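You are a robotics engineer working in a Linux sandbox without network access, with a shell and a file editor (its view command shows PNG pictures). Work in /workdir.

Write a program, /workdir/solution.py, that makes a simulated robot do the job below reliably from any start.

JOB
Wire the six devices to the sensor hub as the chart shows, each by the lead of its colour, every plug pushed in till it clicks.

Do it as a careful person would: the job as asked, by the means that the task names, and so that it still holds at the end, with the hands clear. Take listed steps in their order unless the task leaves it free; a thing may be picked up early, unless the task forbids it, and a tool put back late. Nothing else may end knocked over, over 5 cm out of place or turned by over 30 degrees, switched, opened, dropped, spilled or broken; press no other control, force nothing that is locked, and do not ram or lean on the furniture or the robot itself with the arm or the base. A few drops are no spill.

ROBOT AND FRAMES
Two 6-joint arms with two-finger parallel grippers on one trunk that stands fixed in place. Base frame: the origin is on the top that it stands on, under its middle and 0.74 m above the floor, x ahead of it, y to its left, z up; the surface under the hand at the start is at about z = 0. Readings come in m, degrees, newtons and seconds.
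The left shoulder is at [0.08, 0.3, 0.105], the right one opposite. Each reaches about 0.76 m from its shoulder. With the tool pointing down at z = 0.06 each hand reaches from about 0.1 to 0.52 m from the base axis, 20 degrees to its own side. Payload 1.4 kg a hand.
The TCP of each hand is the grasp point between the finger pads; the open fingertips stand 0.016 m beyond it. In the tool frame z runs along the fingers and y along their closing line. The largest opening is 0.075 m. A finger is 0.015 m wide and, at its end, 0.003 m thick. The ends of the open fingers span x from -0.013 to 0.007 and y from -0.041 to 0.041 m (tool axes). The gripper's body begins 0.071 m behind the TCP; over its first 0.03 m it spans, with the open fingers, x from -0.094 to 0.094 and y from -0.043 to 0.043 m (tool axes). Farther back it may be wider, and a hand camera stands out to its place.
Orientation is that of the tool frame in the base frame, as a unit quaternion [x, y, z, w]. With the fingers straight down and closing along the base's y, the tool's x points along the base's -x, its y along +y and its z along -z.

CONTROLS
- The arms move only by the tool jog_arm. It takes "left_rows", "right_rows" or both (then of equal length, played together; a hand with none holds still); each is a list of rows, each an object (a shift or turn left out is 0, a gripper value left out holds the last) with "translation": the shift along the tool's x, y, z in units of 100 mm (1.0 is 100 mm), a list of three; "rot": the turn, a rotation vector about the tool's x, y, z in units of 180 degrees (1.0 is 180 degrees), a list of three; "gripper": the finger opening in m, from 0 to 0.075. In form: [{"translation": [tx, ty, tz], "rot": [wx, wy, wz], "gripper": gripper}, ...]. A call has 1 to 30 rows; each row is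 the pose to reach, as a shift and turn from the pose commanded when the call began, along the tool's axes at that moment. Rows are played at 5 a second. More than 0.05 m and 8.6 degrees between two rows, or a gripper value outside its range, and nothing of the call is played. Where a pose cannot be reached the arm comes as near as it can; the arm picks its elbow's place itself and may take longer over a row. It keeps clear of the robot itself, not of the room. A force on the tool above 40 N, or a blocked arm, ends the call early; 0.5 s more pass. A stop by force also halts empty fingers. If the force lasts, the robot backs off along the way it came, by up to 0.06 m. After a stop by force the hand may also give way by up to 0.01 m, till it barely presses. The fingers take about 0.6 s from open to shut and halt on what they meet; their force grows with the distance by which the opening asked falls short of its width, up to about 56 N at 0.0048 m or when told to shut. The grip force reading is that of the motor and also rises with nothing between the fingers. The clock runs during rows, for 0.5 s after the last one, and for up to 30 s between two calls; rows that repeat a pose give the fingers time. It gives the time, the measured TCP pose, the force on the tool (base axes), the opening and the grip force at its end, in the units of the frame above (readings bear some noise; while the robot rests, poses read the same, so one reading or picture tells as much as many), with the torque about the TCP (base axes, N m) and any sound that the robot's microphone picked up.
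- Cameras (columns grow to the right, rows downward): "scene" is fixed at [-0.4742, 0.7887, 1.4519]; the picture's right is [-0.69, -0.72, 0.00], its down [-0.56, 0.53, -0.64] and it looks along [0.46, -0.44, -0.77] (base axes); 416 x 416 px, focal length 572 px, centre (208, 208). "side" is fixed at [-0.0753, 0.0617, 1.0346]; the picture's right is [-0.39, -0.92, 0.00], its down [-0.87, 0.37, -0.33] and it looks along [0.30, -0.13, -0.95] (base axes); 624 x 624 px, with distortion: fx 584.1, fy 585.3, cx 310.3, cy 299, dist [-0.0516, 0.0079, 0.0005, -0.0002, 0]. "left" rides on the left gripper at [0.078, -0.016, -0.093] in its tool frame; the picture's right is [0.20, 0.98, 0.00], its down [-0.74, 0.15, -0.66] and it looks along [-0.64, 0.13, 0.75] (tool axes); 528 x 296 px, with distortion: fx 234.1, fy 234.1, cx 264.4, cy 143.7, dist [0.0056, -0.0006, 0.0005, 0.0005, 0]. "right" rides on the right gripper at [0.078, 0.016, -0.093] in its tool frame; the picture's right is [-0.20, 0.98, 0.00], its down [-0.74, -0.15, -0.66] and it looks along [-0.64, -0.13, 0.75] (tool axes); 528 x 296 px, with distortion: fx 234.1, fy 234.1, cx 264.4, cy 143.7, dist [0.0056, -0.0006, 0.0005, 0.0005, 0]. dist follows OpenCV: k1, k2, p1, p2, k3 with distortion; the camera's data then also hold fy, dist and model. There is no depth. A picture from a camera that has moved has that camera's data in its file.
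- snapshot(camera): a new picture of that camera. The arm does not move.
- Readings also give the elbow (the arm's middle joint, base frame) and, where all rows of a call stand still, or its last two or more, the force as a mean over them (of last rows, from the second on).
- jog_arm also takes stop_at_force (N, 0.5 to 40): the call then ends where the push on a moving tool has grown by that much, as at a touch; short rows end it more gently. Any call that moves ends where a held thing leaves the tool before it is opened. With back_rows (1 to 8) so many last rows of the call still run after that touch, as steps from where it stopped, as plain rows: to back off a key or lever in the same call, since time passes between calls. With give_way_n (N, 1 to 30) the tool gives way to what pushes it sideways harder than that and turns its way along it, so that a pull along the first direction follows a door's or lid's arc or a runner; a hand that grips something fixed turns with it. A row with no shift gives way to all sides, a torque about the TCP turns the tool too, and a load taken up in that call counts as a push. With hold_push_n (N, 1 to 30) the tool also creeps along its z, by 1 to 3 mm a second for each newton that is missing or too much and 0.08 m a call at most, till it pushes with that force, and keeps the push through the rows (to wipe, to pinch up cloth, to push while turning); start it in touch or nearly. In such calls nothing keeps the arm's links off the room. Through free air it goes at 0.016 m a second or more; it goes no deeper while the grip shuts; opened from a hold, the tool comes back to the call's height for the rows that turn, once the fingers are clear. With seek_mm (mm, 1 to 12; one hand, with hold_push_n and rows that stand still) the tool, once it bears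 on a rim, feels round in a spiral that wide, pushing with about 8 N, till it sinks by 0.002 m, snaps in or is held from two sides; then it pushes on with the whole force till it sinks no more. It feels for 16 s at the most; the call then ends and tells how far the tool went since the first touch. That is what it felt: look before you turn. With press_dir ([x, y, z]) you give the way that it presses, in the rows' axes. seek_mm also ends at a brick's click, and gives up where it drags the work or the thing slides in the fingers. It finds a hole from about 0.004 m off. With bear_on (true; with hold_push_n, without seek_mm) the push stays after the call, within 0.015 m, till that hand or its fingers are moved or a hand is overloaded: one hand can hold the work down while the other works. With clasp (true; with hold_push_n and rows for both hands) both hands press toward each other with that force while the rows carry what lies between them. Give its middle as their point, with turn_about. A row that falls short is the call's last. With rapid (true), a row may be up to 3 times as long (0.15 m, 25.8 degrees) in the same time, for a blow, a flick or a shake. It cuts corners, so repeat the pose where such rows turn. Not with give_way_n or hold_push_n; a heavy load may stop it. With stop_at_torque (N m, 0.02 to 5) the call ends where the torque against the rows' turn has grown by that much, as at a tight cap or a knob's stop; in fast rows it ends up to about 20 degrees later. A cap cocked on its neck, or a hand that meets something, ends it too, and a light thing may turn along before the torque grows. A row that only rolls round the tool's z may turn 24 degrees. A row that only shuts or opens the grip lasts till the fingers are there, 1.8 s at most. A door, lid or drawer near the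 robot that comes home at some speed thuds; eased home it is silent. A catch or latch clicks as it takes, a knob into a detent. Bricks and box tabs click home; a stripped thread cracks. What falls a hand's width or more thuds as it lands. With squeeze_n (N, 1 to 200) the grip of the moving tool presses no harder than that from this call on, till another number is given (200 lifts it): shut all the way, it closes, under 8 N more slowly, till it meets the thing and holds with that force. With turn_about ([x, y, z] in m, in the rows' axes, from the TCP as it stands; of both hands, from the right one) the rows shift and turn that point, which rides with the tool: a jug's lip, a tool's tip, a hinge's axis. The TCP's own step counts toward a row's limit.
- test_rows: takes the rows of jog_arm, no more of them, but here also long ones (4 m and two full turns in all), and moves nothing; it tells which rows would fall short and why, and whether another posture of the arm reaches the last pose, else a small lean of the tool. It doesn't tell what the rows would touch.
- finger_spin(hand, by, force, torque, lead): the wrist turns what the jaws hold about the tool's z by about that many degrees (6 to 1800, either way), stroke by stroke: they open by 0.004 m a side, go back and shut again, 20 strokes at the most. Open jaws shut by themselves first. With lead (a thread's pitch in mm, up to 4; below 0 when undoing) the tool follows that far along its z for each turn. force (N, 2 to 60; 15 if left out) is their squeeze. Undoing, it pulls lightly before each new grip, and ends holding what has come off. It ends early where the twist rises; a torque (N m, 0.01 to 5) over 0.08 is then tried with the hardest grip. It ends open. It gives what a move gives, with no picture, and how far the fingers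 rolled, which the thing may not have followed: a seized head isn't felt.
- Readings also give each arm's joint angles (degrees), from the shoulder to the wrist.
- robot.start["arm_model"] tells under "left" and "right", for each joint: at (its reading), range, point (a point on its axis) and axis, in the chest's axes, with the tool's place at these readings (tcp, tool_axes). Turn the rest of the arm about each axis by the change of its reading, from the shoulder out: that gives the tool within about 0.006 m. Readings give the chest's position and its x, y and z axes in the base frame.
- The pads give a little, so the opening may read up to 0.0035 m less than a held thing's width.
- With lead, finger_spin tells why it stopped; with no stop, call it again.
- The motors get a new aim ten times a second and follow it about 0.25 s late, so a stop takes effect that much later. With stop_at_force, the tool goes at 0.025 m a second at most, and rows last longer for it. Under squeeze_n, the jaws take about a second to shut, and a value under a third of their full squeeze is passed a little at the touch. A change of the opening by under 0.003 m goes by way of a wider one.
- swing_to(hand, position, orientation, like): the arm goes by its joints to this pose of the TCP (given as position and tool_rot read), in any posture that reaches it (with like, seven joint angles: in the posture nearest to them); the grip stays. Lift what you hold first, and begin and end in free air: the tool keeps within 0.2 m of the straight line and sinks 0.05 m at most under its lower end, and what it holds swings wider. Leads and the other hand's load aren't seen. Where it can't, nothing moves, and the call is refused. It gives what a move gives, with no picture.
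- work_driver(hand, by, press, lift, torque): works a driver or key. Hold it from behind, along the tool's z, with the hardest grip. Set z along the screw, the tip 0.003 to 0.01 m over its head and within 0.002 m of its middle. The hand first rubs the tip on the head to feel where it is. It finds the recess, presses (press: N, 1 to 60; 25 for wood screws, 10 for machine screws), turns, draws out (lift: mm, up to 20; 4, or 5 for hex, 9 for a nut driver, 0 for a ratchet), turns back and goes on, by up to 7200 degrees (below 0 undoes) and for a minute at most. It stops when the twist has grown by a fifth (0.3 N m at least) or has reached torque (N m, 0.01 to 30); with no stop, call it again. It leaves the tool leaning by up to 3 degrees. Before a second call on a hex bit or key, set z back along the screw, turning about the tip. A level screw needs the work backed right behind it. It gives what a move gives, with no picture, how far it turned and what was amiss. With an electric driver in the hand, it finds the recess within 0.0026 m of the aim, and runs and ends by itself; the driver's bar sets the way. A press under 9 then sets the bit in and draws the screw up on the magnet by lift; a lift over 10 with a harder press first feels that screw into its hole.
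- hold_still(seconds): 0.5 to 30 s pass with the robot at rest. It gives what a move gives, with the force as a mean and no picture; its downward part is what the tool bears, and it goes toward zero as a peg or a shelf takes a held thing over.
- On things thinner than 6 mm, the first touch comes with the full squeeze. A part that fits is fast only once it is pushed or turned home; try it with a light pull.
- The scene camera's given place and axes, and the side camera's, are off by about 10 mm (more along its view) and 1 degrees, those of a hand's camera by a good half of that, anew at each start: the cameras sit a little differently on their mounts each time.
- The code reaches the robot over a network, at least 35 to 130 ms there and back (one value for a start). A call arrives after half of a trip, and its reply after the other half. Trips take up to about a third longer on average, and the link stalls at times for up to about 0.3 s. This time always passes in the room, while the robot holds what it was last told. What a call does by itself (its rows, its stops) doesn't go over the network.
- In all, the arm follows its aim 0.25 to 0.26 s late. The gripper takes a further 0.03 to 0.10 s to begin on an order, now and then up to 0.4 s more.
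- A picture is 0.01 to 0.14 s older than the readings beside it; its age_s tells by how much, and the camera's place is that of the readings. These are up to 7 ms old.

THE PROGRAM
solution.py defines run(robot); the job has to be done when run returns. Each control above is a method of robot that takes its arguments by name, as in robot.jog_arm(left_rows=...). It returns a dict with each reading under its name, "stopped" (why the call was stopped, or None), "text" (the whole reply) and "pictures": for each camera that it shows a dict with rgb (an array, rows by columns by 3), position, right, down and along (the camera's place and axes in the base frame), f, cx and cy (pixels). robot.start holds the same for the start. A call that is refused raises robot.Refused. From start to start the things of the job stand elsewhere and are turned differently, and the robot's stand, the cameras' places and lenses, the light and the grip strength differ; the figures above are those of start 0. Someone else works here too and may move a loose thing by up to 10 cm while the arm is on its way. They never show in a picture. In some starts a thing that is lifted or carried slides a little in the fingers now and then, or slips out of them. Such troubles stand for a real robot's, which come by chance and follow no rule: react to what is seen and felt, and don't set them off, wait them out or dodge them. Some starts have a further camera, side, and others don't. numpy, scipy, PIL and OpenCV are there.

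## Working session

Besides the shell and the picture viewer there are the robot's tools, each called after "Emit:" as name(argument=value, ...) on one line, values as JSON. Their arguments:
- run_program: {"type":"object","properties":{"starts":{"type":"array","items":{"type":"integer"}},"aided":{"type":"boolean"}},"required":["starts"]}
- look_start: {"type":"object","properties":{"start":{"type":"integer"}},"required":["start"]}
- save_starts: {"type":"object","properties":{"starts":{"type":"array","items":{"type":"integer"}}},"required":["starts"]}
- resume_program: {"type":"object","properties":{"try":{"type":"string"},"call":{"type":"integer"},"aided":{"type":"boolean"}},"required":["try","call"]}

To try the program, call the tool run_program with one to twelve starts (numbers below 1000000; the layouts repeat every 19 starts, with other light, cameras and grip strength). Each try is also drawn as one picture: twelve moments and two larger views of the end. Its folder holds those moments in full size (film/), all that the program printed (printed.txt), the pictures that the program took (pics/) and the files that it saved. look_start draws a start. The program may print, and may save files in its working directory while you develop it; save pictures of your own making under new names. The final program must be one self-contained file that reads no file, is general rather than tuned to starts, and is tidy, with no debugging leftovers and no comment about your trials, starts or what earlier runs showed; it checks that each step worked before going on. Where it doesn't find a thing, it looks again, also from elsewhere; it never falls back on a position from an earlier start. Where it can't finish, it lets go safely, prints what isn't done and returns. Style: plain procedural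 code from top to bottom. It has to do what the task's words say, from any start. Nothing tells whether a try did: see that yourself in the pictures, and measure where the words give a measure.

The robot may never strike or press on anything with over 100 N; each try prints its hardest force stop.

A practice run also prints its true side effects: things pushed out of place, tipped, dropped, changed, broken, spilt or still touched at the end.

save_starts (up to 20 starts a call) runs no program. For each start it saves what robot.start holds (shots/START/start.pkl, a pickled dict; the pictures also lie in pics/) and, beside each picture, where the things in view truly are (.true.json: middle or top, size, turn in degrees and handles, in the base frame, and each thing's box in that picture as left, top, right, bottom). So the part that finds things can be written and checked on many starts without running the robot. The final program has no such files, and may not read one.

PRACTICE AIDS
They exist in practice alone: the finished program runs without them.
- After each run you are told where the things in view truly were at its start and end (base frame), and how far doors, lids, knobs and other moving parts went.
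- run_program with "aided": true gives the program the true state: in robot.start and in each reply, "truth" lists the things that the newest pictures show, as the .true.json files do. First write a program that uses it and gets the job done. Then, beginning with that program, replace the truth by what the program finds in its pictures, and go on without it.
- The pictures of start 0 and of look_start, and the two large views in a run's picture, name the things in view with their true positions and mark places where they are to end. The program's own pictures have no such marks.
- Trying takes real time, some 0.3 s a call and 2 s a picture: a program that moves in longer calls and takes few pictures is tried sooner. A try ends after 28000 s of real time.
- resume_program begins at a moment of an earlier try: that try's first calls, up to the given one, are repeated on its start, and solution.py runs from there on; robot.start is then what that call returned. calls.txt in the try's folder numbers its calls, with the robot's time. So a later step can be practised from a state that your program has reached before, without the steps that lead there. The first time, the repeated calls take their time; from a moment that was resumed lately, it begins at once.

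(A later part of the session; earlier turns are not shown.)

View /workdir/v/t.png

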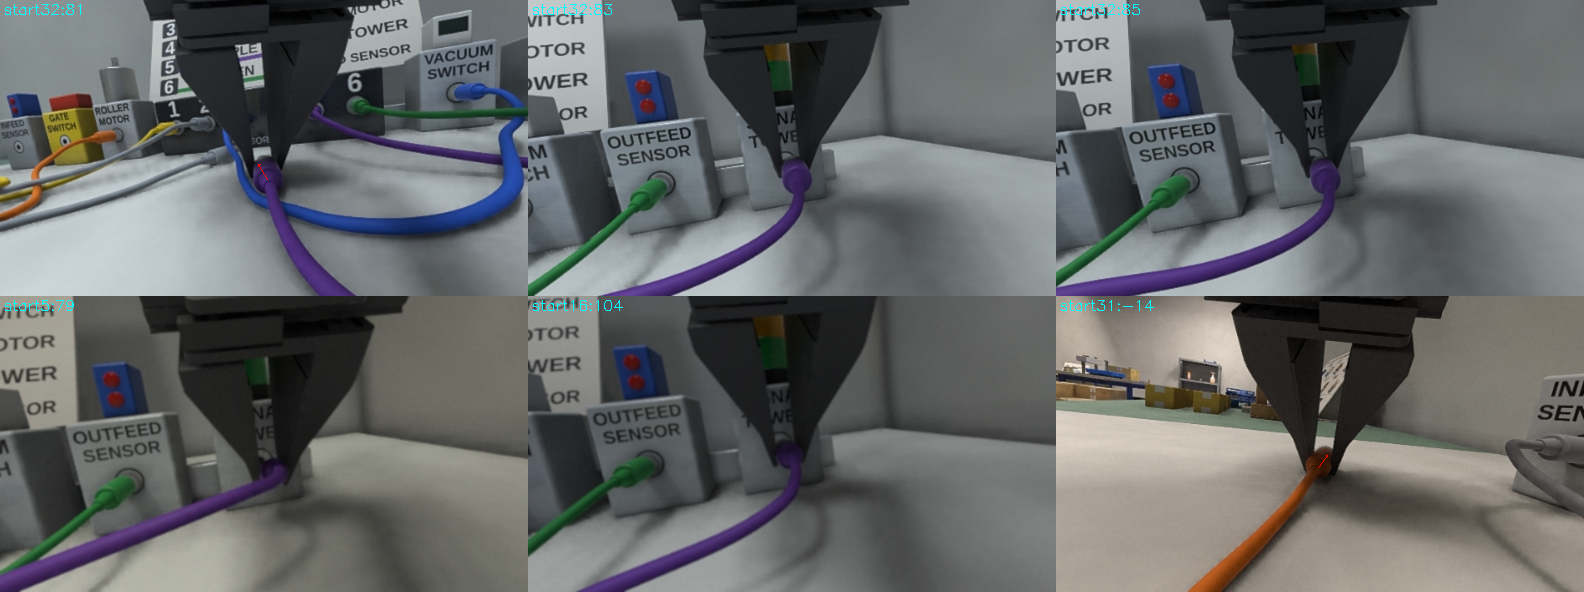

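```bash
cd /workdir; wc -l src/*.py; cat src/p1_head.py src/p2_arm.py
```

```text
  133 src/p1_head.py
  249 src/p2_arm.py
  229 src/p3_see.py
  154 src/p4_plugs.py
   83 src/p5_chart.py
  724 src/p6_job.py
 1572 total
"""Wire six devices to a sensor hub as the chart behind it shows.

The hand cameras find the sockets, read the chart and find the plugs. Each plug
is gripped from behind as it lies, carried to its socket, lined up by sight and
pushed in till it clicks. Lengths are in metres and poses are 4x4 matrices in
the base frame. A plug's frame has x along its pin; a socket's has x into it.
"""
import itertools

import cv2
import numpy as np
from scipy import ndimage
from scipy.optimize import least_squares, linear_sum_assignment
from scipy.spatial.transform import Rotation

MM = 0.001
DEG = np.pi / 180

# The sockets from left to right: three devices, the hub's six ports, three devices.
SOCKET_PLACES = np.array([374, 284, 194, 105, 63, 21, -21, -63, -105, -194, -284, -374]) * MM
HUB_PORTS = range(3, 9)
DEVICES = (0, 1, 2, 9, 10, 11)
SOCKET_HEIGHT = 35 * MM
# How high the hub, the devices and the last device stand, up to so far from the rail's middle.
RAIL_SPANS, RAIL_TOPS = np.array([140, 320, 450]) * MM, np.array([72, 122, 165, -50]) * MM

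# The two lines of a device's label, from its socket.
LABEL_LINES, LABEL_HALF = np.array([(41, 27), (27, 13)]) * MM, 29 * MM

# The chart leans behind the hub, with a row for each port: a line of the lead's colour and the device's name.
CHART_FOOT, CHART_LEAN = (0.09, 0, 0.045), 20 * DEG
CHART_ROWS = np.linspace(0.195, 0.018, 6)
CHART_LINES, CHART_NAMES = (0.15, -0.02), (-0.015, -0.205)

# Viewpoints for either arm: back from the rail, out from its middle, height, yaw, tilt and roll.
SURVEY_VIEWS = [(0.17, 0.05, 0.16, 0, 55, 0), (0.10, 0.0, 0.075, 0, 39, -20), (0.15, 0.14, 0.075, 30, 39, 0),
                (0.10, 0.22, 0.075, 0, 39, 0), (0.12, 0.34, 0.075, -25, 39, 0),
                (0.15, 0.35, 0.14, 0, 5, 0), (0.15, 0.11, 0.14, 0, 5, 0)]
CHART_VIEWS = [(0.13, 0.11, 0.2, 0, 55, 0), (0.10, 0.29, 0.09, 0, 45, 0), (0.12, 0.02, 0.18, 0, 50, 0),
               (0.10, 0.38, 0.09, 0, 45, 0), (0.10, 0.19, 0.09, 0, 45, 0)]

# A plug as cylinders (from, to, radius) along its axis, measured from its middle.
PLUG_SLEEVE = np.array([[-35, -25, 2.1], [-25, -21.3, 3.0], [-21.3, -17.6, 3.6],
                        [-17.6, -14, 4.15], [-14, 7.5, 7.0]]) * MM
PLUG_METAL = np.array([[7.5, 16, 6.9], [16, 24.5, 2.4]]) * MM
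CABLE_ROOM = np.array([[-60, -36, 4.5]]) * MM
OWN_CABLE = np.array([[-45, -25, 4], [-90, -45, 8]]) * MM
PLUG_RADIUS, PLUG_FOOT, PIN_END, PIN_DEPTH = 7 * MM, 15 * MM, 25 * MM, 9 * MM
# How far a plug may be taken from its seated twin with the cable still slack.
TETHER = 0.34

# How far a plug may be from a guess: along, aside, up, yaw and dip.
LYING_SPREAD = np.array([15 * MM, 15 * MM, 1 * MM, 30 * DEG, 2 * DEG])
HOVER_SPREAD = np.array([10 * MM, 10 * MM, 0, 10 * DEG, 8 * DEG])
GRIPPED_SPREAD = np.array([0, 0, 1.5 * MM, 0, 2 * DEG])
CARRIED_SPREAD = np.array([0, 0, 2 * MM, 0, 0])

# Hue (degrees) and saturation of the leads. Grey is told by its bluish cast.
HUES = {'orange': (25, 0.80), 'yellow': (50, 0.76), 'green': (132, 0.60),
        'blue': (223, 0.73), 'purple': (268, 0.59)}
COLOURS = (*HUES, 'grey')

# A finger as cross-sections in tool axes: z, least x, greatest x, thickness.
FINGER = np.array([[16, -4, 7, 3], [-5, -19, 7, 7], [-44, -48, 8, 25], [-58, -65, 9, 29]]) * MM
FINGERTIP = np.array([6, 1.7, 15.3]) * MM
FINGER_ENDS = np.array([[7, 0, 16], [-4, 0, 16]]) * MM
GRIPPER_BODY = np.array([[x, y, z] for x in (-94, 9) for y in (-43, 43) for z in (-71, -101)]) * MM
CAMERA_BODY = np.array([[100, y, z] for y in (-38, 38) for z in (-72, -114)]) * MM
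PAD = np.array([1.2, 0, 10.5]) * MM
GRIP_TILT, GRIP_BACK = 39, 5.5 * MM
WIDE, NARROW, SLIM = 0.075, 0.025, 0.022
TIP_CLEARANCE, HOVER, LOW = 1.2 * MM, 50 * MM, 0.085

# Where the fingers may come down along a plug, how wide, and how much clutter that is worth.
# From ahead they slide back to the plug. From behind they take it by its tail, to lay it down in the clear.
ENTRIES = [(0, NARROW, 0), (-0.017, 0.016, 18), (-0.03, 0.014, 20), (-0.045, 0.016, 28), (-0.065, 0.025, 50),
           (0.026, 0.012, 35), (0.042, 0.003, 42)]
# Grips as (yaw, tilt), the first being the one that can plug in.
GRIPS = [(0, GRIP_TILT), (0, 20), (0, 5), (180, 5), (180, 20), (180, GRIP_TILT)]

# Where the pin is aimed from a socket's middle, try by try, as it tends to slide down when it meets the face.
AIMS = np.array([(0, 1), (0, -2.5), (0, 5.5), (3.5, 1), (-3.5, 1), (0, -7)]) * MM
# The stages of a push: newtons, and how far the pin must have gone in before.
PUSHES = [(9, 0), (16, 0), (19, 5.5 * MM), (22, 7 * MM)]

# After how many setbacks in a row a lead's seated end is moved, and after how many attempts the job is given up.
RETHINK, PATIENCE = 7, 120

# The joints, from the shoulder out: play through friction, and stiffness in N m / rad.
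JOINT_PLAY = np.array([0.06, 0.13, 0.15, 0.45, 0.45, 0.48]) * DEG
JOINT_STIFFNESS = np.array([300, 300, 300, 11, 11, 11])
ARM_ERRORS = 22


# ---------------------------------------------------------------- geometry

def turned(vector):
    return cv2.Rodrigues(np.asarray(vector, float))[0]


def pose(position=(0, 0, 0), axes=np.eye(3)):
    result = np.eye(4)
    result[:3, :3], result[:3, 3] = axes, position
    return result


def nudged(start, twist):
    return pose(start[:3, 3] + twist[:3], turned(twist[3:]) @ start[:3, :3])


def twist_between(start, end):
    turn = Rotation.from_matrix(end[:3, :3] @ start[:3, :3].T).as_rotvec()
    return np.r_[end[:3, 3] - start[:3, 3], turn]


def placed(frame, points):
    return np.asarray(points) @ frame[:3, :3].T + frame[:3, 3]


def attitude(yaw=0, tilt=0, roll=0):
    """Tool axes for fingers that point down, then lean ahead by tilt (all in degrees)."""
    lean = Rotation.from_euler('ZXY', [yaw, roll, -tilt], degrees=True).as_matrix()
    return lean @ np.diag([-1.0, 1.0, -1.0])


def yaw_of(frame):
    return np.arctan2(frame[1, 0], frame[0, 0])


def level(position, yaw):
    return pose(position, turned([0, 0, yaw]))


# ---------------------------------------------------------------- the arms

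def make_arm(start, name):
    model = start['arm_model'][name]
    joints = [i for i, axis in enumerate(model['axis']) if any(axis)]
    chest = pose(start['chest position'], np.array(start['chest axes']).T)
    axes = np.array(model['axis'])[joints] @ chest[:3, :3].T
    tool_axes = Rotation.from_matrix(np.array(model['tool_axes']).T).as_matrix()
    arm = {'name': name, 'side': 1 if name == 'left' else -1,
           'axes': axes / np.linalg.norm(axes, axis=1, keepdims=True),
           'points': placed(chest, np.array(model['point'])[joints]),
           'zero': np.array(model['at'])[joints] * DEG,
           'range': np.array(model['range'])[joints].T * DEG,
           'tool': chest @ pose(model['tcp'], tool_axes), 'joints': joints,
           'errors': np.zeros(ARM_ERRORS), 'sag': np.zeros(6), 'way': np.zeros(6),
           'opening': WIDE, 'lift': 0, 'cramped': False}
    take_readings(arm, start)
    arm['aim'] = arm['command'] = arm['now']
    picture = start['pictures'][name]
    arm['mount'] = np.linalg.inv(read_pose(arm, start)) @ picture_pose(picture)
    arm['unmount'] = np.linalg.inv(arm['mount'])
    arm['lens'] = make_lens(picture)
    return arm


def read_pose(arm, reply):
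    axes = Rotation.from_quat(reply[arm['name'] + '_tool_rot']).as_matrix()
    return pose(reply[arm['name'] + '_position'], axes)


def take_readings(arm, reply):
    """Note the finger gap, the force and the joint angles, refined by the finer reading of the pose."""
    angles = np.array(reply[arm['name'] + '_joint angles'])[arm['joints']] * DEG
    tool, jacobian = chain(arm, angles)
    finer = np.linalg.lstsq(jacobian, twist_between(tool, read_pose(arm, reply)), rcond=0.01)[0]
    arm['now'], arm['gap'] = angles + finer, reply[arm['name'] + '_finger_gap']
    arm['force'] = np.array(reply[arm['name'] + '_ft_force'])


def chain(arm, angles):
    """The tool's pose as the motors read it, and its Jacobian."""
    frame, axes, points = np.eye(4), np.zeros((6, 3)), np.zeros((6, 3))
    for i, angle in enumerate(angles - arm['zero']):
        axis, point = arm['axes'][i], arm['points'][i]
        axes[i], points[i] = frame[:3, :3] @ axis, placed(frame, point)
        turn = turned(axis * angle)
        frame = frame @ pose(point - turn @ point, turn)
    tool = frame @ arm['tool']
    return tool, np.vstack([np.cross(axes, tool[:3, 3] - points).T, axes.T])


def error_twists(tool, jacobian):
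    """How each unknown error of an arm, at its likely size, displaces the tool."""
    load = -jacobian[2, 1:5] / (0.3, 0.3, 0.1, 0.1)
    twists = np.zeros((6, ARM_ERRORS))
    twists[:, :6] = jacobian * 2 * DEG
    twists[:, 6:10] = jacobian[:, 1:5] * load * DEG
    twists[:3, 10:16] = np.hstack([np.eye(3) * 10 * MM, tool[:3, :3] * 6 * MM])
    twists[3:, 16:22] = np.hstack([np.eye(3) * 0.7 * DEG, tool[:3, :3] * 1.5 * DEG])
    return twists


def true_chain(arm, angles):
    """Where the tool really is at these joint readings, and its Jacobian."""
    tool, jacobian = chain(arm, angles)
    return nudged(tool, error_twists(tool, jacobian) @ arm['errors']), jacobian


def hand_pose(arm):
    return true_chain(arm, arm['now'])[0]


def solve(arm, goal, angles):
    """Joint angles near the given ones that bring the tool to goal, or None."""
    low, high = arm['range'][0] + 2 * DEG, arm['range'][1] - 2 * DEG
    for _ in range(30):
        tool, jacobian = true_chain(arm, angles)
        miss = twist_between(tool, goal)
        if np.abs(miss[:3]).max() < 0.05 * MM and np.abs(miss[3:]).max() < 0.02 * DEG:
            return angles
        step = np.linalg.solve(jacobian.T @ jacobian + 1e-5 * np.eye(6), jacobian.T @ miss)
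        angles = np.clip(angles + step * min(1, 0.4 / np.abs(step).max()), low, high)
    return None


def strain(arm, goal):
    """Near 0 for a pose in the middle of all joint ranges, 1 at a limit, inf out of reach."""
    ahead, aside, up = (goal @ arm['mount'])[:3, 3] - arm['points'][1]
    if goal[0, 3] < 0.2 or (np.hypot(ahead, aside) < 0.088 and up < 0.06) or (ahead < 0.055 and up < -0.035):
        return np.inf
    angles = solve(arm, goal, arm['zero'])
    if angles is None:
        return np.inf
    low, high = arm['range']
    return np.max(((2 * angles - low - high) / (high - low)) ** 2)


def trace(arm, goals, pace):
    """Joint angles for each row of a path by straight lines through goals, or None."""
    angles, path = arm['aim'], []
    start = true_chain(arm, angles)[0]
    for goal in goals:
        twist = twist_between(start, goal)
        count = 1 + int(max(np.linalg.norm(twist[:3]) / pace, np.linalg.norm(twist[3:]) / (6 * DEG)))
        for row in range(1, count + 1):
            angles = solve(arm, nudged(start, twist * row / count), angles)
            if angles is None:
                return None
            path.append(angles)
        start = goal
    return path


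def start_afresh(arm):
    """Follow the robot, which has dropped its command and holds the arm where it is."""
    arm['aim'] = arm['command'] = arm['now']


def listen(job, reply):
    """Note the sounds: a snap as a plug clicks home, a pop as one comes out."""
    sounds = str(reply.get('heard', ''))
    job['heard'] += ' ' + sounds
    job['pops'] += sounds.count('pop')


def play(job, arm, commands):
    """Send joint commands to the arm as jog rows. False if the robot ended the call early."""
    for first in range(0, len(commands), 30):
        start, rows = chain(arm, arm['command'])[0], []
        for command in commands[first:first + 30]:
            twist = twist_between(start, chain(arm, command)[0]).reshape(2, 3) @ start[:3, :3]
            rows.append({'translation': list(twist[0] * 10), 'rot': list(twist[1] / np.pi),
                         'gripper': arm['opening']})
        try:
            reply = job['robot'].jog_arm(**{arm['name'] + '_rows': rows})
        except job['robot'].Refused:
            dbg('note', s='REFUSED')
            arm['aim'] = arm['command'] - arm['sag']
            return False
        take_readings(arm, reply)
        listen(job, reply)
        arm['command'], arm['cramped'] = command, 'out of reach' in reply['text']
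        if reply['stopped'] or arm['cramped']:
            dbg('stopped', why=reply['stopped'], text=reply['text'][-600:])
            start_afresh(arm)
            return False
    return True


def get_clear(job, arm):
    """Back away from the robot's body or a joint's end, toward the middle of the arm's reach."""
    now = hand_pose(arm)
    twist = twist_between(now, pose([0.35, arm['side'] * 0.28, max(now[2, 3], 0.05)], attitude(tilt=25)))
    twist /= max(1, np.linalg.norm(twist[:3]) / 0.035, np.linalg.norm(twist[3:]) / (10 * DEG))
    path = trace(arm, [nudged(now, twist)], 0.015)
    if path is not None and play(job, arm, [angles + arm['sag'] for angles in path]):
        arm['aim'] = path[-1]


def move(job, arm, goals, pace=0.03, rest=3, touching=False):
    """Take the tool through goals, leading each joint by its play. False if it didn't get there."""
    path = trace(arm, goals, pace)
    if path is None:
        dbg('no path', goal=goals[-1])
        return False
    commands, before = [], arm['now']
    for angles in path:
        arm['way'] = np.where(np.abs(angles - before) > 0.03 * DEG, np.sign(angles - before), arm['way'])
        commands.append(angles + arm['sag'] + arm['way'] * JOINT_PLAY)
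        before = angles
    if not play(job, arm, commands + commands[-1:] * rest):
        if arm['cramped']:
            get_clear(job, arm)
        return False
    arm['aim'] = path[-1]
    dbg('move', arm=arm['name'], goal=goals[-1], off=twist_between(goals[-1], hand_pose(arm)), rest=rest, touching=touching)
    off = np.linalg.norm(twist_between(goals[-1], hand_pose(arm))[:3])
    if off > 0.03 and np.linalg.norm(arm['force']) < 6:
        dbg('note', s='RESYNC')
        start_afresh(arm)
    elif rest >= 2 and not touching:
        limit = 0.5 * DEG + 3 * JOINT_PLAY
        arm['sag'] = np.clip(arm['sag'] + arm['aim'] - arm['now'], -limit, limit)
    return off < (0.03 if touching else 0.015)


def settle(job, arm, goal, within=1.0 * MM, pace=0.015, tries=4):
    """Move to goal and correct till the pads are that close to their place across the plug."""
    for _ in range(tries):
        if not move(job, arm, [goal], pace, rest=2):
            return False
        miss = (placed(hand_pose(arm), PAD) - placed(goal, PAD)) @ goal[:3, :3]
        if max(abs(miss[1]), np.hypot(miss[0], miss[2]) / 1.5) < within:
            break
    return True


def set_fingers(job, arm, opening):
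    arm['opening'] = opening
    return play(job, arm, [arm['command']] * 2)


def lean_on(job, arm, goal, point, force):
    """Bend the soft joints about goal so that the tool's point pushes with force, and keeps its attitude."""
    angles = solve(arm, goal, arm['aim'])
    arm['aim'] = arm['aim'] if angles is None else angles
    tool, jacobian = true_chain(arm, arm['aim'])
    torques = jacobian.T @ np.r_[force, np.cross(tool[:3, :3] @ point, force)]
    change = arm['aim'] + arm['sag'] + torques / JOINT_STIFFNESS - arm['command']
    count = 1 + int(np.linalg.norm(change) / (2.5 * DEG))
    return play(job, arm, [arm['command'] + change * min(row / count, 1) for row in range(1, count + 2)])


def keeps_pushing(job, arm):
    """Whether a hard push still holds. The robot may drop one unannounced between two calls."""
    before = np.linalg.norm(arm['force'])
    if play(job, arm, [arm['command']]) and (before < 15 or np.linalg.norm(arm['force']) > before / 2):
        return True
    dbg('note', s='GAVE')
    start_afresh(arm)
    return False


def finger_corners(gap, side):
    """The corners of a finger's cross-sections in tool axes."""
    return np.array([[[x, side * (gap / 2 + y), z] for x in (back, front) for y in (0, thickness)]
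                     for z, back, front, thickness in FINGER])


def travel(job, arm, goal, pace=0.03, rest=3):
    """Go to goal by way of the free air above the leads and before the rail."""
    def aloft(frame):
        x, y, z = frame[:3, 3]
        return pose([min(x, job['rail'][0] - 0.06), y, max(z, LOW)], frame[:3, :3])

    start = true_chain(arm, arm['aim'])[0]
    twist = twist_between(start, goal)
    if np.linalg.norm(twist[:3]) < 0.05 and np.linalg.norm(twist[3:]) < 12 * DEG:
        return move(job, arm, [goal], pace, rest)
    goals = [aloft(start), aloft(goal), goal]
    if trace(arm, goals, pace) is None:
        goals.insert(1, pose([0.32, arm['side'] * 0.22, 0.15], attitude(tilt=25)))
    return move(job, arm, goals, pace, rest)


def park(job, arm):
    return travel(job, arm, pose([0.27, arm['side'] * 0.38, 0.2], attitude(tilt=15)), pace=0.04, rest=0)
```

```bash
cd /workdir; sed -n 1,420p src/p6_job.py
```

```text
# ---------------------------------------------------------------- looking round

def take_turn(job, arm):
    """Get the other arm out of this one's way."""
    if job['working'] not in (None, arm['name']):
        park(job, job['arms'][job['working']])
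    job['working'] = arm['name']


def look_from(job, arm, viewpoint):
    """Add the view from a viewpoint to the views of the rail and the chart, if the arm gets there."""
    back, aside, z, yaw, tilt, roll = viewpoint
    side = arm['side']
    goal = pose([job['rail'][0] - back, job['rail'][1] + side * aside, z], attitude(side * yaw, tilt, side * roll))
    take_turn(job, arm)
    if strain(arm, goal) < 1 and travel(job, arm, goal, pace=0.04):
        job['views'].append(look(job, arm))
        sight_sockets(job, job['views'][-1])


def bend_of(plug):
    """Roughly where the lead that lies behind a loose plug turns round."""
    return placed(plug, [-0.2, 0, 0])


def note_plugs(job, view, wanted=None):
    """Update where the loose plugs lie by a view from above. Gives those of the wanted colour as (pose, miss)."""
    result = []
    for colour, known in job['loose'].items():
        fits = find_plugs(job, view, colour)[:len(known)] if known else []
        seen = [plug for plug, miss in fits if miss < 0.2]
        if seen and colour not in job['bends']:
            job['bends'][colour] = np.mean([bend_of(plug) for plug in seen], 0)
            known[:] = [seen[0].copy() for _ in known]
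        if seen:
            gaps = np.array([[(plug - other)[:3, 3] for other in known] for plug in seen])
            for i, k in zip(*linear_sum_assignment((gaps ** 2).sum(2))):
                known[k] = seen[i]
        if colour == wanted:
            dbg('search', colour=colour, plugs=fits)
            result = [fit for fit in fits if fit[1] < 0.2] or fits[:1]
    return result


def survey(job, arm):
    """Find the rail, calibrate the arm and its camera on it, and note where the leads lie."""
    take_turn(job, arm)
    for x, y, z in ((0.28, 0.10, 0.16), (0.26, 0.02, 0.13), (0.25, 0.18, 0.2), (0.32, 0.06, 0.14)):
        if move(job, arm, [pose([x, arm['side'] * y, z], attitude(tilt=35))], pace=0.04):
            view = look(job, arm)
            if sight_sockets(job, view, afresh=True):
                job['views'].append(view)
                break
    else:
        return False
    for viewpoint in SURVEY_VIEWS:
        look_from(job, arm, viewpoint)
    views = [view for view in job['views'] if view['arm'] is arm]
    if not find_fingertips(arm, views):
        return False
    calibrate(job)
    for view in views:
        view['hand'] = hand_mask(arm, view['gap'])
    for view in views[-2:]:
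        note_plugs(job, study(job, view))
    return True


def look_down(job, x, y):
    """A view from above on a spot of the table, by whichever arm gets there, or None."""
    goal = pose([np.clip(x - 0.02, 0.22, job['rail'][0] - 0.07), y, 0.135], attitude(tilt=5))
    for arm in sorted(job['arms'].values(), key=lambda arm: (max(strain(arm, goal), 0.65), arm['name'] != job['working'])):
        if strain(arm, goal) < 0.95:
            take_turn(job, arm)
            arm['opening'] = WIDE
            if travel(job, arm, goal, pace=0.04):
                view = look(job, arm)
                sight_sockets(job, view)
                return study(job, view)
    return None


def search(job, colour, start):
    """Look down on a lead, first about start: (view, its loose plugs).

    Once a poor sighting has misled, it looks everywhere for a better one.
    """
    sweep = [np.array([job['rail'][0] - back, y]) for back in (0.05, 0.19) for y in np.linspace(-0.54, 0.54, 7)]
    least, best = np.inf, (None, [])
    for spot in [start] + sorted(sweep, key=lambda spot: np.linalg.norm(spot - start)):
        view = look_down(job, *spot)
        fits = note_plugs(job, view, colour) if view else []
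        if fits and fits[0][1] < least:
            least, best = fits[0][1], (view, [plug for plug, _ in fits])
        if least < (0.2 if 'moved' in job['tried'][colour] else 1):
            break
    return best


# ---------------------------------------------------------------- picking up

def clearance(job, tool, gap):
    """How far the hand at this pose stays from the hub, the devices and the plugs seated in them."""
    fingers = [finger_corners(gap, side).reshape(-1, 3) for side in (1, -1)]
    x, y, z = placed(tool, np.vstack([*fingers, GRIPPER_BODY, CAMERA_BODY])).T
    top = RAIL_TOPS[np.searchsorted(RAIL_SPANS, np.abs(y - job['rail'][1]))]
    lanes = socket_points(job['rail'])[list(job['filled']), 1]
    beside = (np.abs(y[:, None] - lanes) < 0.016).any(1) & (z < 0.06)
    return np.maximum(job['rail'][0] - 0.036 * beside - x, z - top).min()


def has_room(job, arm, tool, limit=0.95):
    """Whether the arm can come down to a pose, clear of the rail, its own body and its joints' ends."""
    return (clearance(job, tool, NARROW) > 3 * MM
            and all(strain(arm, pose([0, 0, up]) @ tool) < limit for up in (0, LOW)))


def gripping_pose(plug, yaw=0, tilt=GRIP_TILT, along=0):
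    """Where the tool grips a plug, from behind unless yaw is 180, with its fingertips just off the table."""
    axes = attitude(yaw, tilt)
    tool = plug @ pose([along - GRIP_BACK, 0, 0] - axes @ PAD, axes)
    return pose([0, 0, max(0, TIP_CLEARANCE - placed(tool, FINGER_ENDS)[:, 2].min())]) @ tool


def usual_hold():
    """The pose in tool axes of a plug that is gripped as it should be."""
    plug = pose([0, 0, PLUG_RADIUS])
    return np.linalg.inv(gripping_pose(plug)) @ plug


def clutter(views, poses, colour, along, opening):
    """How much of other cables and plugs is where the fingers would come down.

    The views are one from above and one from behind, each with the plug's pose in it.
    """
    half = opening / MM / 2 + 4
    grid = np.mgrid[-9:9.1:2, -half:half + 0.1:2, 3:44:2].reshape(3, -1).T * MM
    grid[:, 0] += along - GRIP_BACK - 0.3 * grid[:, 2] * (grid[:, 0] < 0)
    shown = []
    for view, plug in zip(views, poses):
        points, origin = placed(level([*plug[:2, 3], 0], yaw_of(plug)), grid), view['eye'][:3, 3]
        pixels = project(view['arm']['lens'], view['eye'], points)[None]
        rays = (points - origin) / np.linalg.norm(points - origin, axis=1, keepdims=True)
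        own = {'grey': outline_distance(rays, origin, plug, PLUG_METAL) < 2.5 * MM}
        own[colour] = outline_distance(rays, origin, plug, np.vstack([PLUG_SLEEVE, PLUG_METAL, OWN_CABLE])) < 2.5 * MM
        seen = []
        for other in COLOURS:
            if view is views[0]:
                shade = view['maps'][other] * (view['table'] if other == 'grey' else ~view['hand'])
            else:
                shade = np.maximum(view['maps'][other], view['hand'])
            seen.append(sample(shade.astype(np.float32), pixels)[0] * (1 - own.get(other, 0)) > 0.6)
        shown.append(seen)
    return np.all(shown, 0).any(0).sum()


def choose_grip(job, colour, plug, socket):
    """How to take a plug: (arm, grip, where along it there is room, whether it can go straight to the socket)."""
    for along in sorted({min(entry[0], 0) for entry in ENTRIES}, reverse=True):
        options = []
        for arm, grip in itertools.product(job['arms'].values(), GRIPS):
            tool = gripping_pose(plug, *grip, along)
            if has_room(job, arm, tool):
                onward = best_roll(job, arm, socket, np.linalg.inv(tool) @ plug)[1] if grip == GRIPS[0] else 2
                cost = (strain(arm, tool) + min(onward, 2) + grip[0] / 180 + 0.2 * (arm['side'] * (socket - 5.5) > 0)
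                        + job['tried'][colour].count((arm['name'], grip)))
                options.append((cost, arm, grip, along, onward < 1.1))
        if options:
            return min(options, key=lambda option: option[0])[1:]
    return None


def choose_entry(job, arm, views, poses, colour, grip, foremost):
    """Where along a plug the fingers come down, and how wide, so as to catch no other cable."""
    costs = {}
    for along, opening, bother in ENTRIES:
        if along == foremost or (min(along, 0) <= foremost and has_room(job, arm, gripping_pose(poses[0], *grip, along))):
            costs[along, opening] = (bother + clutter(views, poses, colour, along, opening)
                                     + 45 * job['tried'][colour].count(along)
                                     + 8 * (along < 0) * len(job['laid'][colour]))
    entry = min(costs, key=costs.get)
    dbg('note', s='E' + ','.join('%d' % cost for cost in costs.values()) + '>%.0f' % (entry[0] / MM))
    job['tried'][colour].append(entry[0])
    return entry


def held_pose(job, view, colour, held, spread):
    """The pose in tool axes of the plug in the hand, corrected by a view if that shows it well."""
    tool = study(job, view)['eye'] @ np.linalg.inv(view['arm']['mount'])
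    plug, miss = fit_plug([view], colour, tool @ held, spread)
    dbg('held', colour=colour, plug=plug, miss=miss, held=np.linalg.inv(tool) @ plug, guess=held, carried=spread is CARRIED_SPREAD)
    return np.linalg.inv(tool) @ plug if miss < 0.12 and colour != 'grey' else held


def is_snagged(view, colour, held):
    """Whether another cable runs between the fingers, so that no line across the plug's back is all its own colour."""
    aside, up = np.meshgrid(np.arange(-4.5, 4.6, 0.5) * MM, np.arange(-2, 8.1, 0.5) * MM)
    points = placed(held, np.dstack([np.full_like(up, PLUG_SLEEVE[-1, 0]), aside, up]))
    own = ~view['vivid'] if colour == 'grey' else view['maps'][colour] > 0.3
    lines = sample(own.astype(np.float32), project(view['arm']['lens'], view['arm']['mount'], points)) > 0.5
    return np.sort(lines.mean(1))[-3:].mean() < 0.83


def holding(arm):
    return 0.011 < arm['gap'] < 0.0145


def refined(plug, near):
    """A lying plug by two fits. The one from above knows its place along, the near one the rest."""
    pitch = np.arcsin(near[2, 0]) + 2 * DEG
    pitch *= abs(pitch) > 6 * DEG
    flat = level([*near[:2, 3], PLUG_RADIUS + PLUG_FOOT * abs(pitch)], yaw_of(near))
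    return flat @ pose([(plug - flat)[:3, 3] @ flat[:3, 0], 0, 0], turned([0, -pitch, 0]))


def close_on(job, arm, plug, grip, along, opening):
    """Come down at along from a plug's middle, slide back to the middle if ahead of it, and shut the fingers."""
    entry, goal = gripping_pose(plug, *grip, along), gripping_pose(plug, *grip, min(along, 0))
    arm['opening'] = opening
    if not move(job, arm, [pose([0, 0, HOVER]) @ entry, pose([0, 0, 9 * MM]) @ entry], pace=0.012, rest=2):
        return
    if along > 0:
        move(job, arm, [pose([0, 0, 2 * MM]) @ entry], pace=0.005, rest=0, touching=True)
        set_fingers(job, arm, NARROW)
        move(job, arm, [pose([0, 0, 3 * MM]) @ goal], pace=0.006, rest=2)
    opening = arm['opening']
    for lift in arm['lift'] + np.arange(3) * 1.5 * MM:
        move(job, arm, [pose([0, 0, lift]) @ goal], pace=0.005, rest=1, touching=True)
        if np.linalg.norm((hand_pose(arm) - goal)[:3, 3]) > 7 * MM or set_fingers(job, arm, 0):
            return
        arm['opening'], arm['lift'] = opening, min(arm['lift'] + 0.75 * MM, 1.5 * MM)


def draw_back(job, arm, plug):
    """Draw a plug that is held by its tail backward from under what lies on it, as far as there is room.

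    False if the hand is held back, as by a seated plug's cable between the fingers.
    """
    start, back = hand_pose(arm), -turned([0, 0, yaw_of(plug)])[:, 0]
    dbg('note', s='drag')
    for length in np.arange(8, 41, 8) * MM:
        goal = pose(back * length + [0, 0, 4 * MM]) @ start
        if length > 0.02 and not has_room(job, arm, goal):
            break
        move(job, arm, [goal], pace=0.008, rest=1, touching=True)
        dbg('note', s='%.0f' % ((goal - hand_pose(arm))[:3, 3] @ back / MM))
        if (goal - hand_pose(arm))[:3, 3] @ back > 8 * MM:
            move(job, arm, [hand_pose(arm)], rest=0, touching=True)
            return False
    return True


def pick_up(job, arm, colour, plug, grip, foremost):
    """Grip a lying plug and lift it: (its pose in tool axes, whether that is fit for plugging in), or None."""
    take_turn(job, arm)
    arm['opening'] = NARROW
    if not travel(job, arm, pose([0, 0, HOVER]) @ gripping_pose(plug, *grip, foremost)):
        job['tried'][colour].append((arm['name'], grip))
        return None
    view, result = study(job, look(job, arm)), None
    near, miss = fit_plug([view], colour, level([*plug[:2, 3], PLUG_RADIUS], yaw_of(plug)), HOVER_SPREAD)
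    dbg('hover', colour=colour, plug=near, miss=miss, guess=plug)
    if 0.5 < miss < np.inf or (miss < 0.2 and np.linalg.norm((near - plug)[:3, 3]) > 0.018):
        job['tried'][colour].append('moved')
        if job['tried'][colour].count('moved') < 3:
            return None
    views, poses = (job['overview'], view), (plug, near if miss < 0.3 else plug)
    along, opening = choose_entry(job, arm, views, poses, colour, grip, foremost)
    plug = refined(plug, near) if miss < 0.12 else plug
    close_on(job, arm, plug, grip, along, opening)
    held = np.linalg.inv(gripping_pose(plug, *grip, min(along, 0))) @ plug
    if holding(arm) and along >= 0:
        held[[0, 2], 3] = (np.linalg.inv(hand_pose(arm)) @ plug)[[0, 2], 3]
        view = look(job, arm)
        askew = miss < 0.3 and abs(np.arcsin(near[2, 0]) + 2 * DEG) > 8 * DEG
        result = held_pose(job, view, colour, held, GRIPPED_SPREAD), not askew or len(job['laid'][colour]) > 2
        if grip[0] == 0 and is_snagged(view, colour, result[0]) and job['tried'][colour].count('snagged') < 4:
            dbg('note', s='SNAGGED')
            job['tried'][colour].append('snagged')
            result = None
    elif 0.001 < arm['gap'] < 0.0145 and arm['opening'] == 0 and along < 0 and draw_back(job, arm, plug):
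        result = held, False
    dbg('grip', gap=arm['gap'], ok=result is not None, held=result and result[0], arm=arm['name'], colour=colour)
    if result is None:
        set_fingers(job, arm, NARROW)
    move(job, arm, [pose([0, 0, HOVER]) @ hand_pose(arm)], pace=0.015, rest=0)
    return result


# ---------------------------------------------------------------- laying down

def below(job, socket, plug):
    """Near 1 if a plug lies right below a socket, where it is hard to get at once that is filled."""
    ahead, aside = (placed(plug, [[-0.02, 0, 0], [0, 0, 0]]) - socket_points(job['rail'])[socket])[:, :2].T
    return (np.exp(-(aside / 0.04) ** 2) * np.clip((ahead + 0.11) / 0.05, 0, 1)).max()


def strewn(view, colour, spots):
    """For each spot, the share of its ground that a view from above shows covered by other leads."""
    others = np.max([view['maps'][other] * view['table'] for other in COLOURS if other != colour], 0) > 0.5
    ground = np.mgrid[-70:21:3, -15:16:3, 0:21:20].reshape(3, -1).T * MM
    pixels = project(view['arm']['lens'], view['eye'], np.array([placed(spot, ground) for spot in spots]))
    return sample(others.astype(np.float32), pixels).mean(1)


def choose_spot(job, arm, colour, held, socket):
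    """A spot near the plug in the hand that is free and stays so, where an arm can take it up for its socket."""
    def cost(spot):
        taut = max(np.linalg.norm(spot[:3, 3] - seats[twin]) - 0.27, 0) if twin in job['filled'] else 0
        return (sum(weight * covers(course, spot) for weight, course in courses)
                + 2 * max(below(job, other, spot) for other in range(len(seats)) if other != socket)
                + 3 * np.linalg.norm((spot - now)[:2, 3]) + abs(spot[1, 3] - seats[socket, 1])
                + 20 * taut + 0.6 * abs(yaw_of(spot)))

    def is_handy(spot):
        turns = [spot @ level([0, 0, 0], yaw * DEG) for yaw in (-20, 0, 20)]
        return any(all(has_room(job, taker, gripping_pose(turn), 0.9) for turn in turns) for taker in takers)

    now, twin, seats = hand_pose(arm) @ held, sum(job['wiring'][colour]) - socket, socket_points(job['rail'])
    courses = [(weight, cable_course(job, other, moves)) for other in COLOURS if other != colour
               for weight, moves in ((0.5, moves_of(job, other)), (0.25, []))]
    courses += [(1, plug[None, :2, 3]) for plug in sum(job['loose'].values(), job['laid'][colour])]
    takers = [taker for taker in job['arms'].values() if best_roll(job, taker, socket, usual_hold())[1] < 1.1]
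    spots = [level([job['rail'][0] - back, now[1, 3] + aside, PLUG_RADIUS + 2 * MM], yaw_of(now) * turn)
             for back in (0.07, 0.09, 0.11, 0.135, 0.16) for aside in np.arange(-0.26, 0.261, 0.02)
             for turn in (0, 0.5, 1)]
    costs = np.minimum(15 * strewn(job['overview'], colour, spots), 2) + [cost(spot) for spot in spots]
    fallback = None
    for k in np.argsort(costs)[:250]:
        if abs(spots[k][1, 3]) < 0.54 and has_room(job, arm, spots[k] @ np.linalg.inv(held), 0.88):
            if is_handy(spots[k]):
                return spots[k]
            fallback = spots[k] if fallback is None else fallback
    return level([*now[:2, 3], PLUG_RADIUS + 2 * MM], yaw_of(now)) if fallback is None else fallback


def put_down(job, arm, colour, held, socket):
    """Lay the plug in the hand on the table, coming forward so that its cable trails behind it. Gives its pose."""
    spot = choose_spot(job, arm, colour, held, socket)
    goal = spot @ np.linalg.inv(held)
    behind = pose(-0.04 * spot[:3, 0]) @ goal
    behind = behind if has_room(job, arm, behind) else goal
    high = pose([0, 0, 0.13 if abs(yaw_of(spot) - yaw_of(hand_pose(arm) @ held)) > 25 * DEG else HOVER]) @ behind
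    if travel(job, arm, high if strain(arm, high) < 0.95 else pose([0, 0, HOVER]) @ behind, rest=0):
        move(job, arm, [pose([0, 0, 0.025]) @ behind, pose([0, 0, 5 * MM]) @ goal, goal], pace=0.012, rest=1, touching=True)
    dbg('note', s='down(%.0f,%.0f,%.0f)' % (spot[0, 3] / MM, spot[1, 3] / MM, yaw_of(spot) / DEG))
    set_fingers(job, arm, NARROW)
    place = hand_pose(arm) @ held
    move(job, arm, [pose([0, 0, HOVER]) @ hand_pose(arm)], pace=0.02, rest=0)
    job['laid'][colour].append(place)
    job['tried'][colour] = []
    return place


# ---------------------------------------------------------------- plugging in

def plugging_pose(job, socket, held, roll, depth, shift=(0, 0)):
    """Where the tool holds the pin's end that deep in a socket."""
    frame = socket_frame(job, socket) @ pose([depth - PIN_END, *shift], turned([roll * DEG, 0, 0]))
    return frame @ np.linalg.inv(held)


def best_roll(job, arm, socket, held):
    """The roll about the plug's axis that suits the arm best at a socket, and what it costs."""
    costs = {roll: strain(arm, plugging_pose(job, socket, held, roll, PIN_DEPTH + 0.02)) + abs(roll) / 150
             for roll in range(-30, 31, 10)}
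    roll = min(costs, key=costs.get)
    return roll, costs[roll]


def carry_over(job, arm, twin, lane):
    """Take the plug in the hand to y = lane so high that its cable, fast in socket twin, clears the table."""
    start, anchor = hand_pose(arm)[:3, 3], socket_points(job['rail'])[twin] + [-0.02, 0, 0.01]
    goals = [pose(start + [0, 0, 0.05], hand_pose(arm)[:3, :3])]
    for y, rise in ((start[1], 72), ((start[1] + lane) / 2, 80), (lane, 72), (lane, 45), (lane, 20)):
        reach = np.sqrt(max(TETHER ** 2 - (y - anchor[1]) ** 2, 0.12 ** 2))
        place = [anchor[0] - min(reach * np.cos(rise * DEG), 0.18), y, anchor[2] + reach * np.sin(rise * DEG)]
        goal = pose(place, attitude(tilt=GRIP_TILT + 130 * max(place[2] - 0.1, 0)))
        if strain(arm, goal) < 0.8:
            goals.append(goal)
    dbg('note', s='arch%d' % len(goals))
    move(job, arm, goals, rest=0)


def take_aim(job, arm, colour, socket, held, side):
    """Hold the plug to one side of its socket and look at both: (its pose in the hand, the socket's shifts)."""
    goal = plugging_pose(job, socket, held, best_roll(job, arm, socket, held)[0], 0)
    stands = [pose([-back, aside * 38 * MM, 22 * MM]) @ goal for aside in (side, -side) for back in (0.045, 0.03)]
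    stand = min(stands, key=lambda stand: max(strain(arm, stand), 0.9))
    if not travel(job, arm, stand) or not holding(arm):
        return held, []
    view = look(job, arm)
    shifts = [shift[1:] for seen, shift in sight_sockets(job, view).items() if seen == socket]
    return held_pose(job, view, colour, held, CARRIED_SPREAD), shifts


def push_home(job, arm, socket, held, shift, face):
    """Line the plug up, feel for the socket from just before depth face, and push till it clicks.

    Gives None if it clicked. If not, it draws back and gives the depth where the pin met the face.
    """
    def at(depth):
        return plugging_pose(job, socket, held, roll, depth, shift)

    def pin_depth():
        return (placed(hand_pose(arm), pin) - frame[:3, 3]) @ frame[:3, 0]

    roll, frame = best_roll(job, arm, socket, held)[0], socket_frame(job, socket)
    pin, before = placed(held, [PIN_END, 0, 0]), at(face - 22 * MM)
    if not (move(job, arm, [pose([0, 0, 12 * MM]) @ before, before], pace=0.015, rest=0)
            and settle(job, arm, at(face - 8 * MM)) and holding(arm)):
        return face
    dbg('extra', n=look(job, arm) and 0)
    dbg('lined', socket=socket, tip=placed(hand_pose(arm), pin), target=frame[:3, 3], plug=hand_pose(arm) @ held, roll=roll)
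    job['heard'], slack = '', face - 8 * MM - pin_depth()
    for depth in face + np.arange(1, 23, 3) * MM:
        going = move(job, arm, [at(depth)], pace=0.004, rest=1, touching=True)
        dbg('step', depth=depth, read=pin_depth(), tip=placed(hand_pose(arm), pin) - frame[:3, 3])
        if not going or depth - pin_depth() > max(slack, 0) + 2.5 * MM:
            break
```

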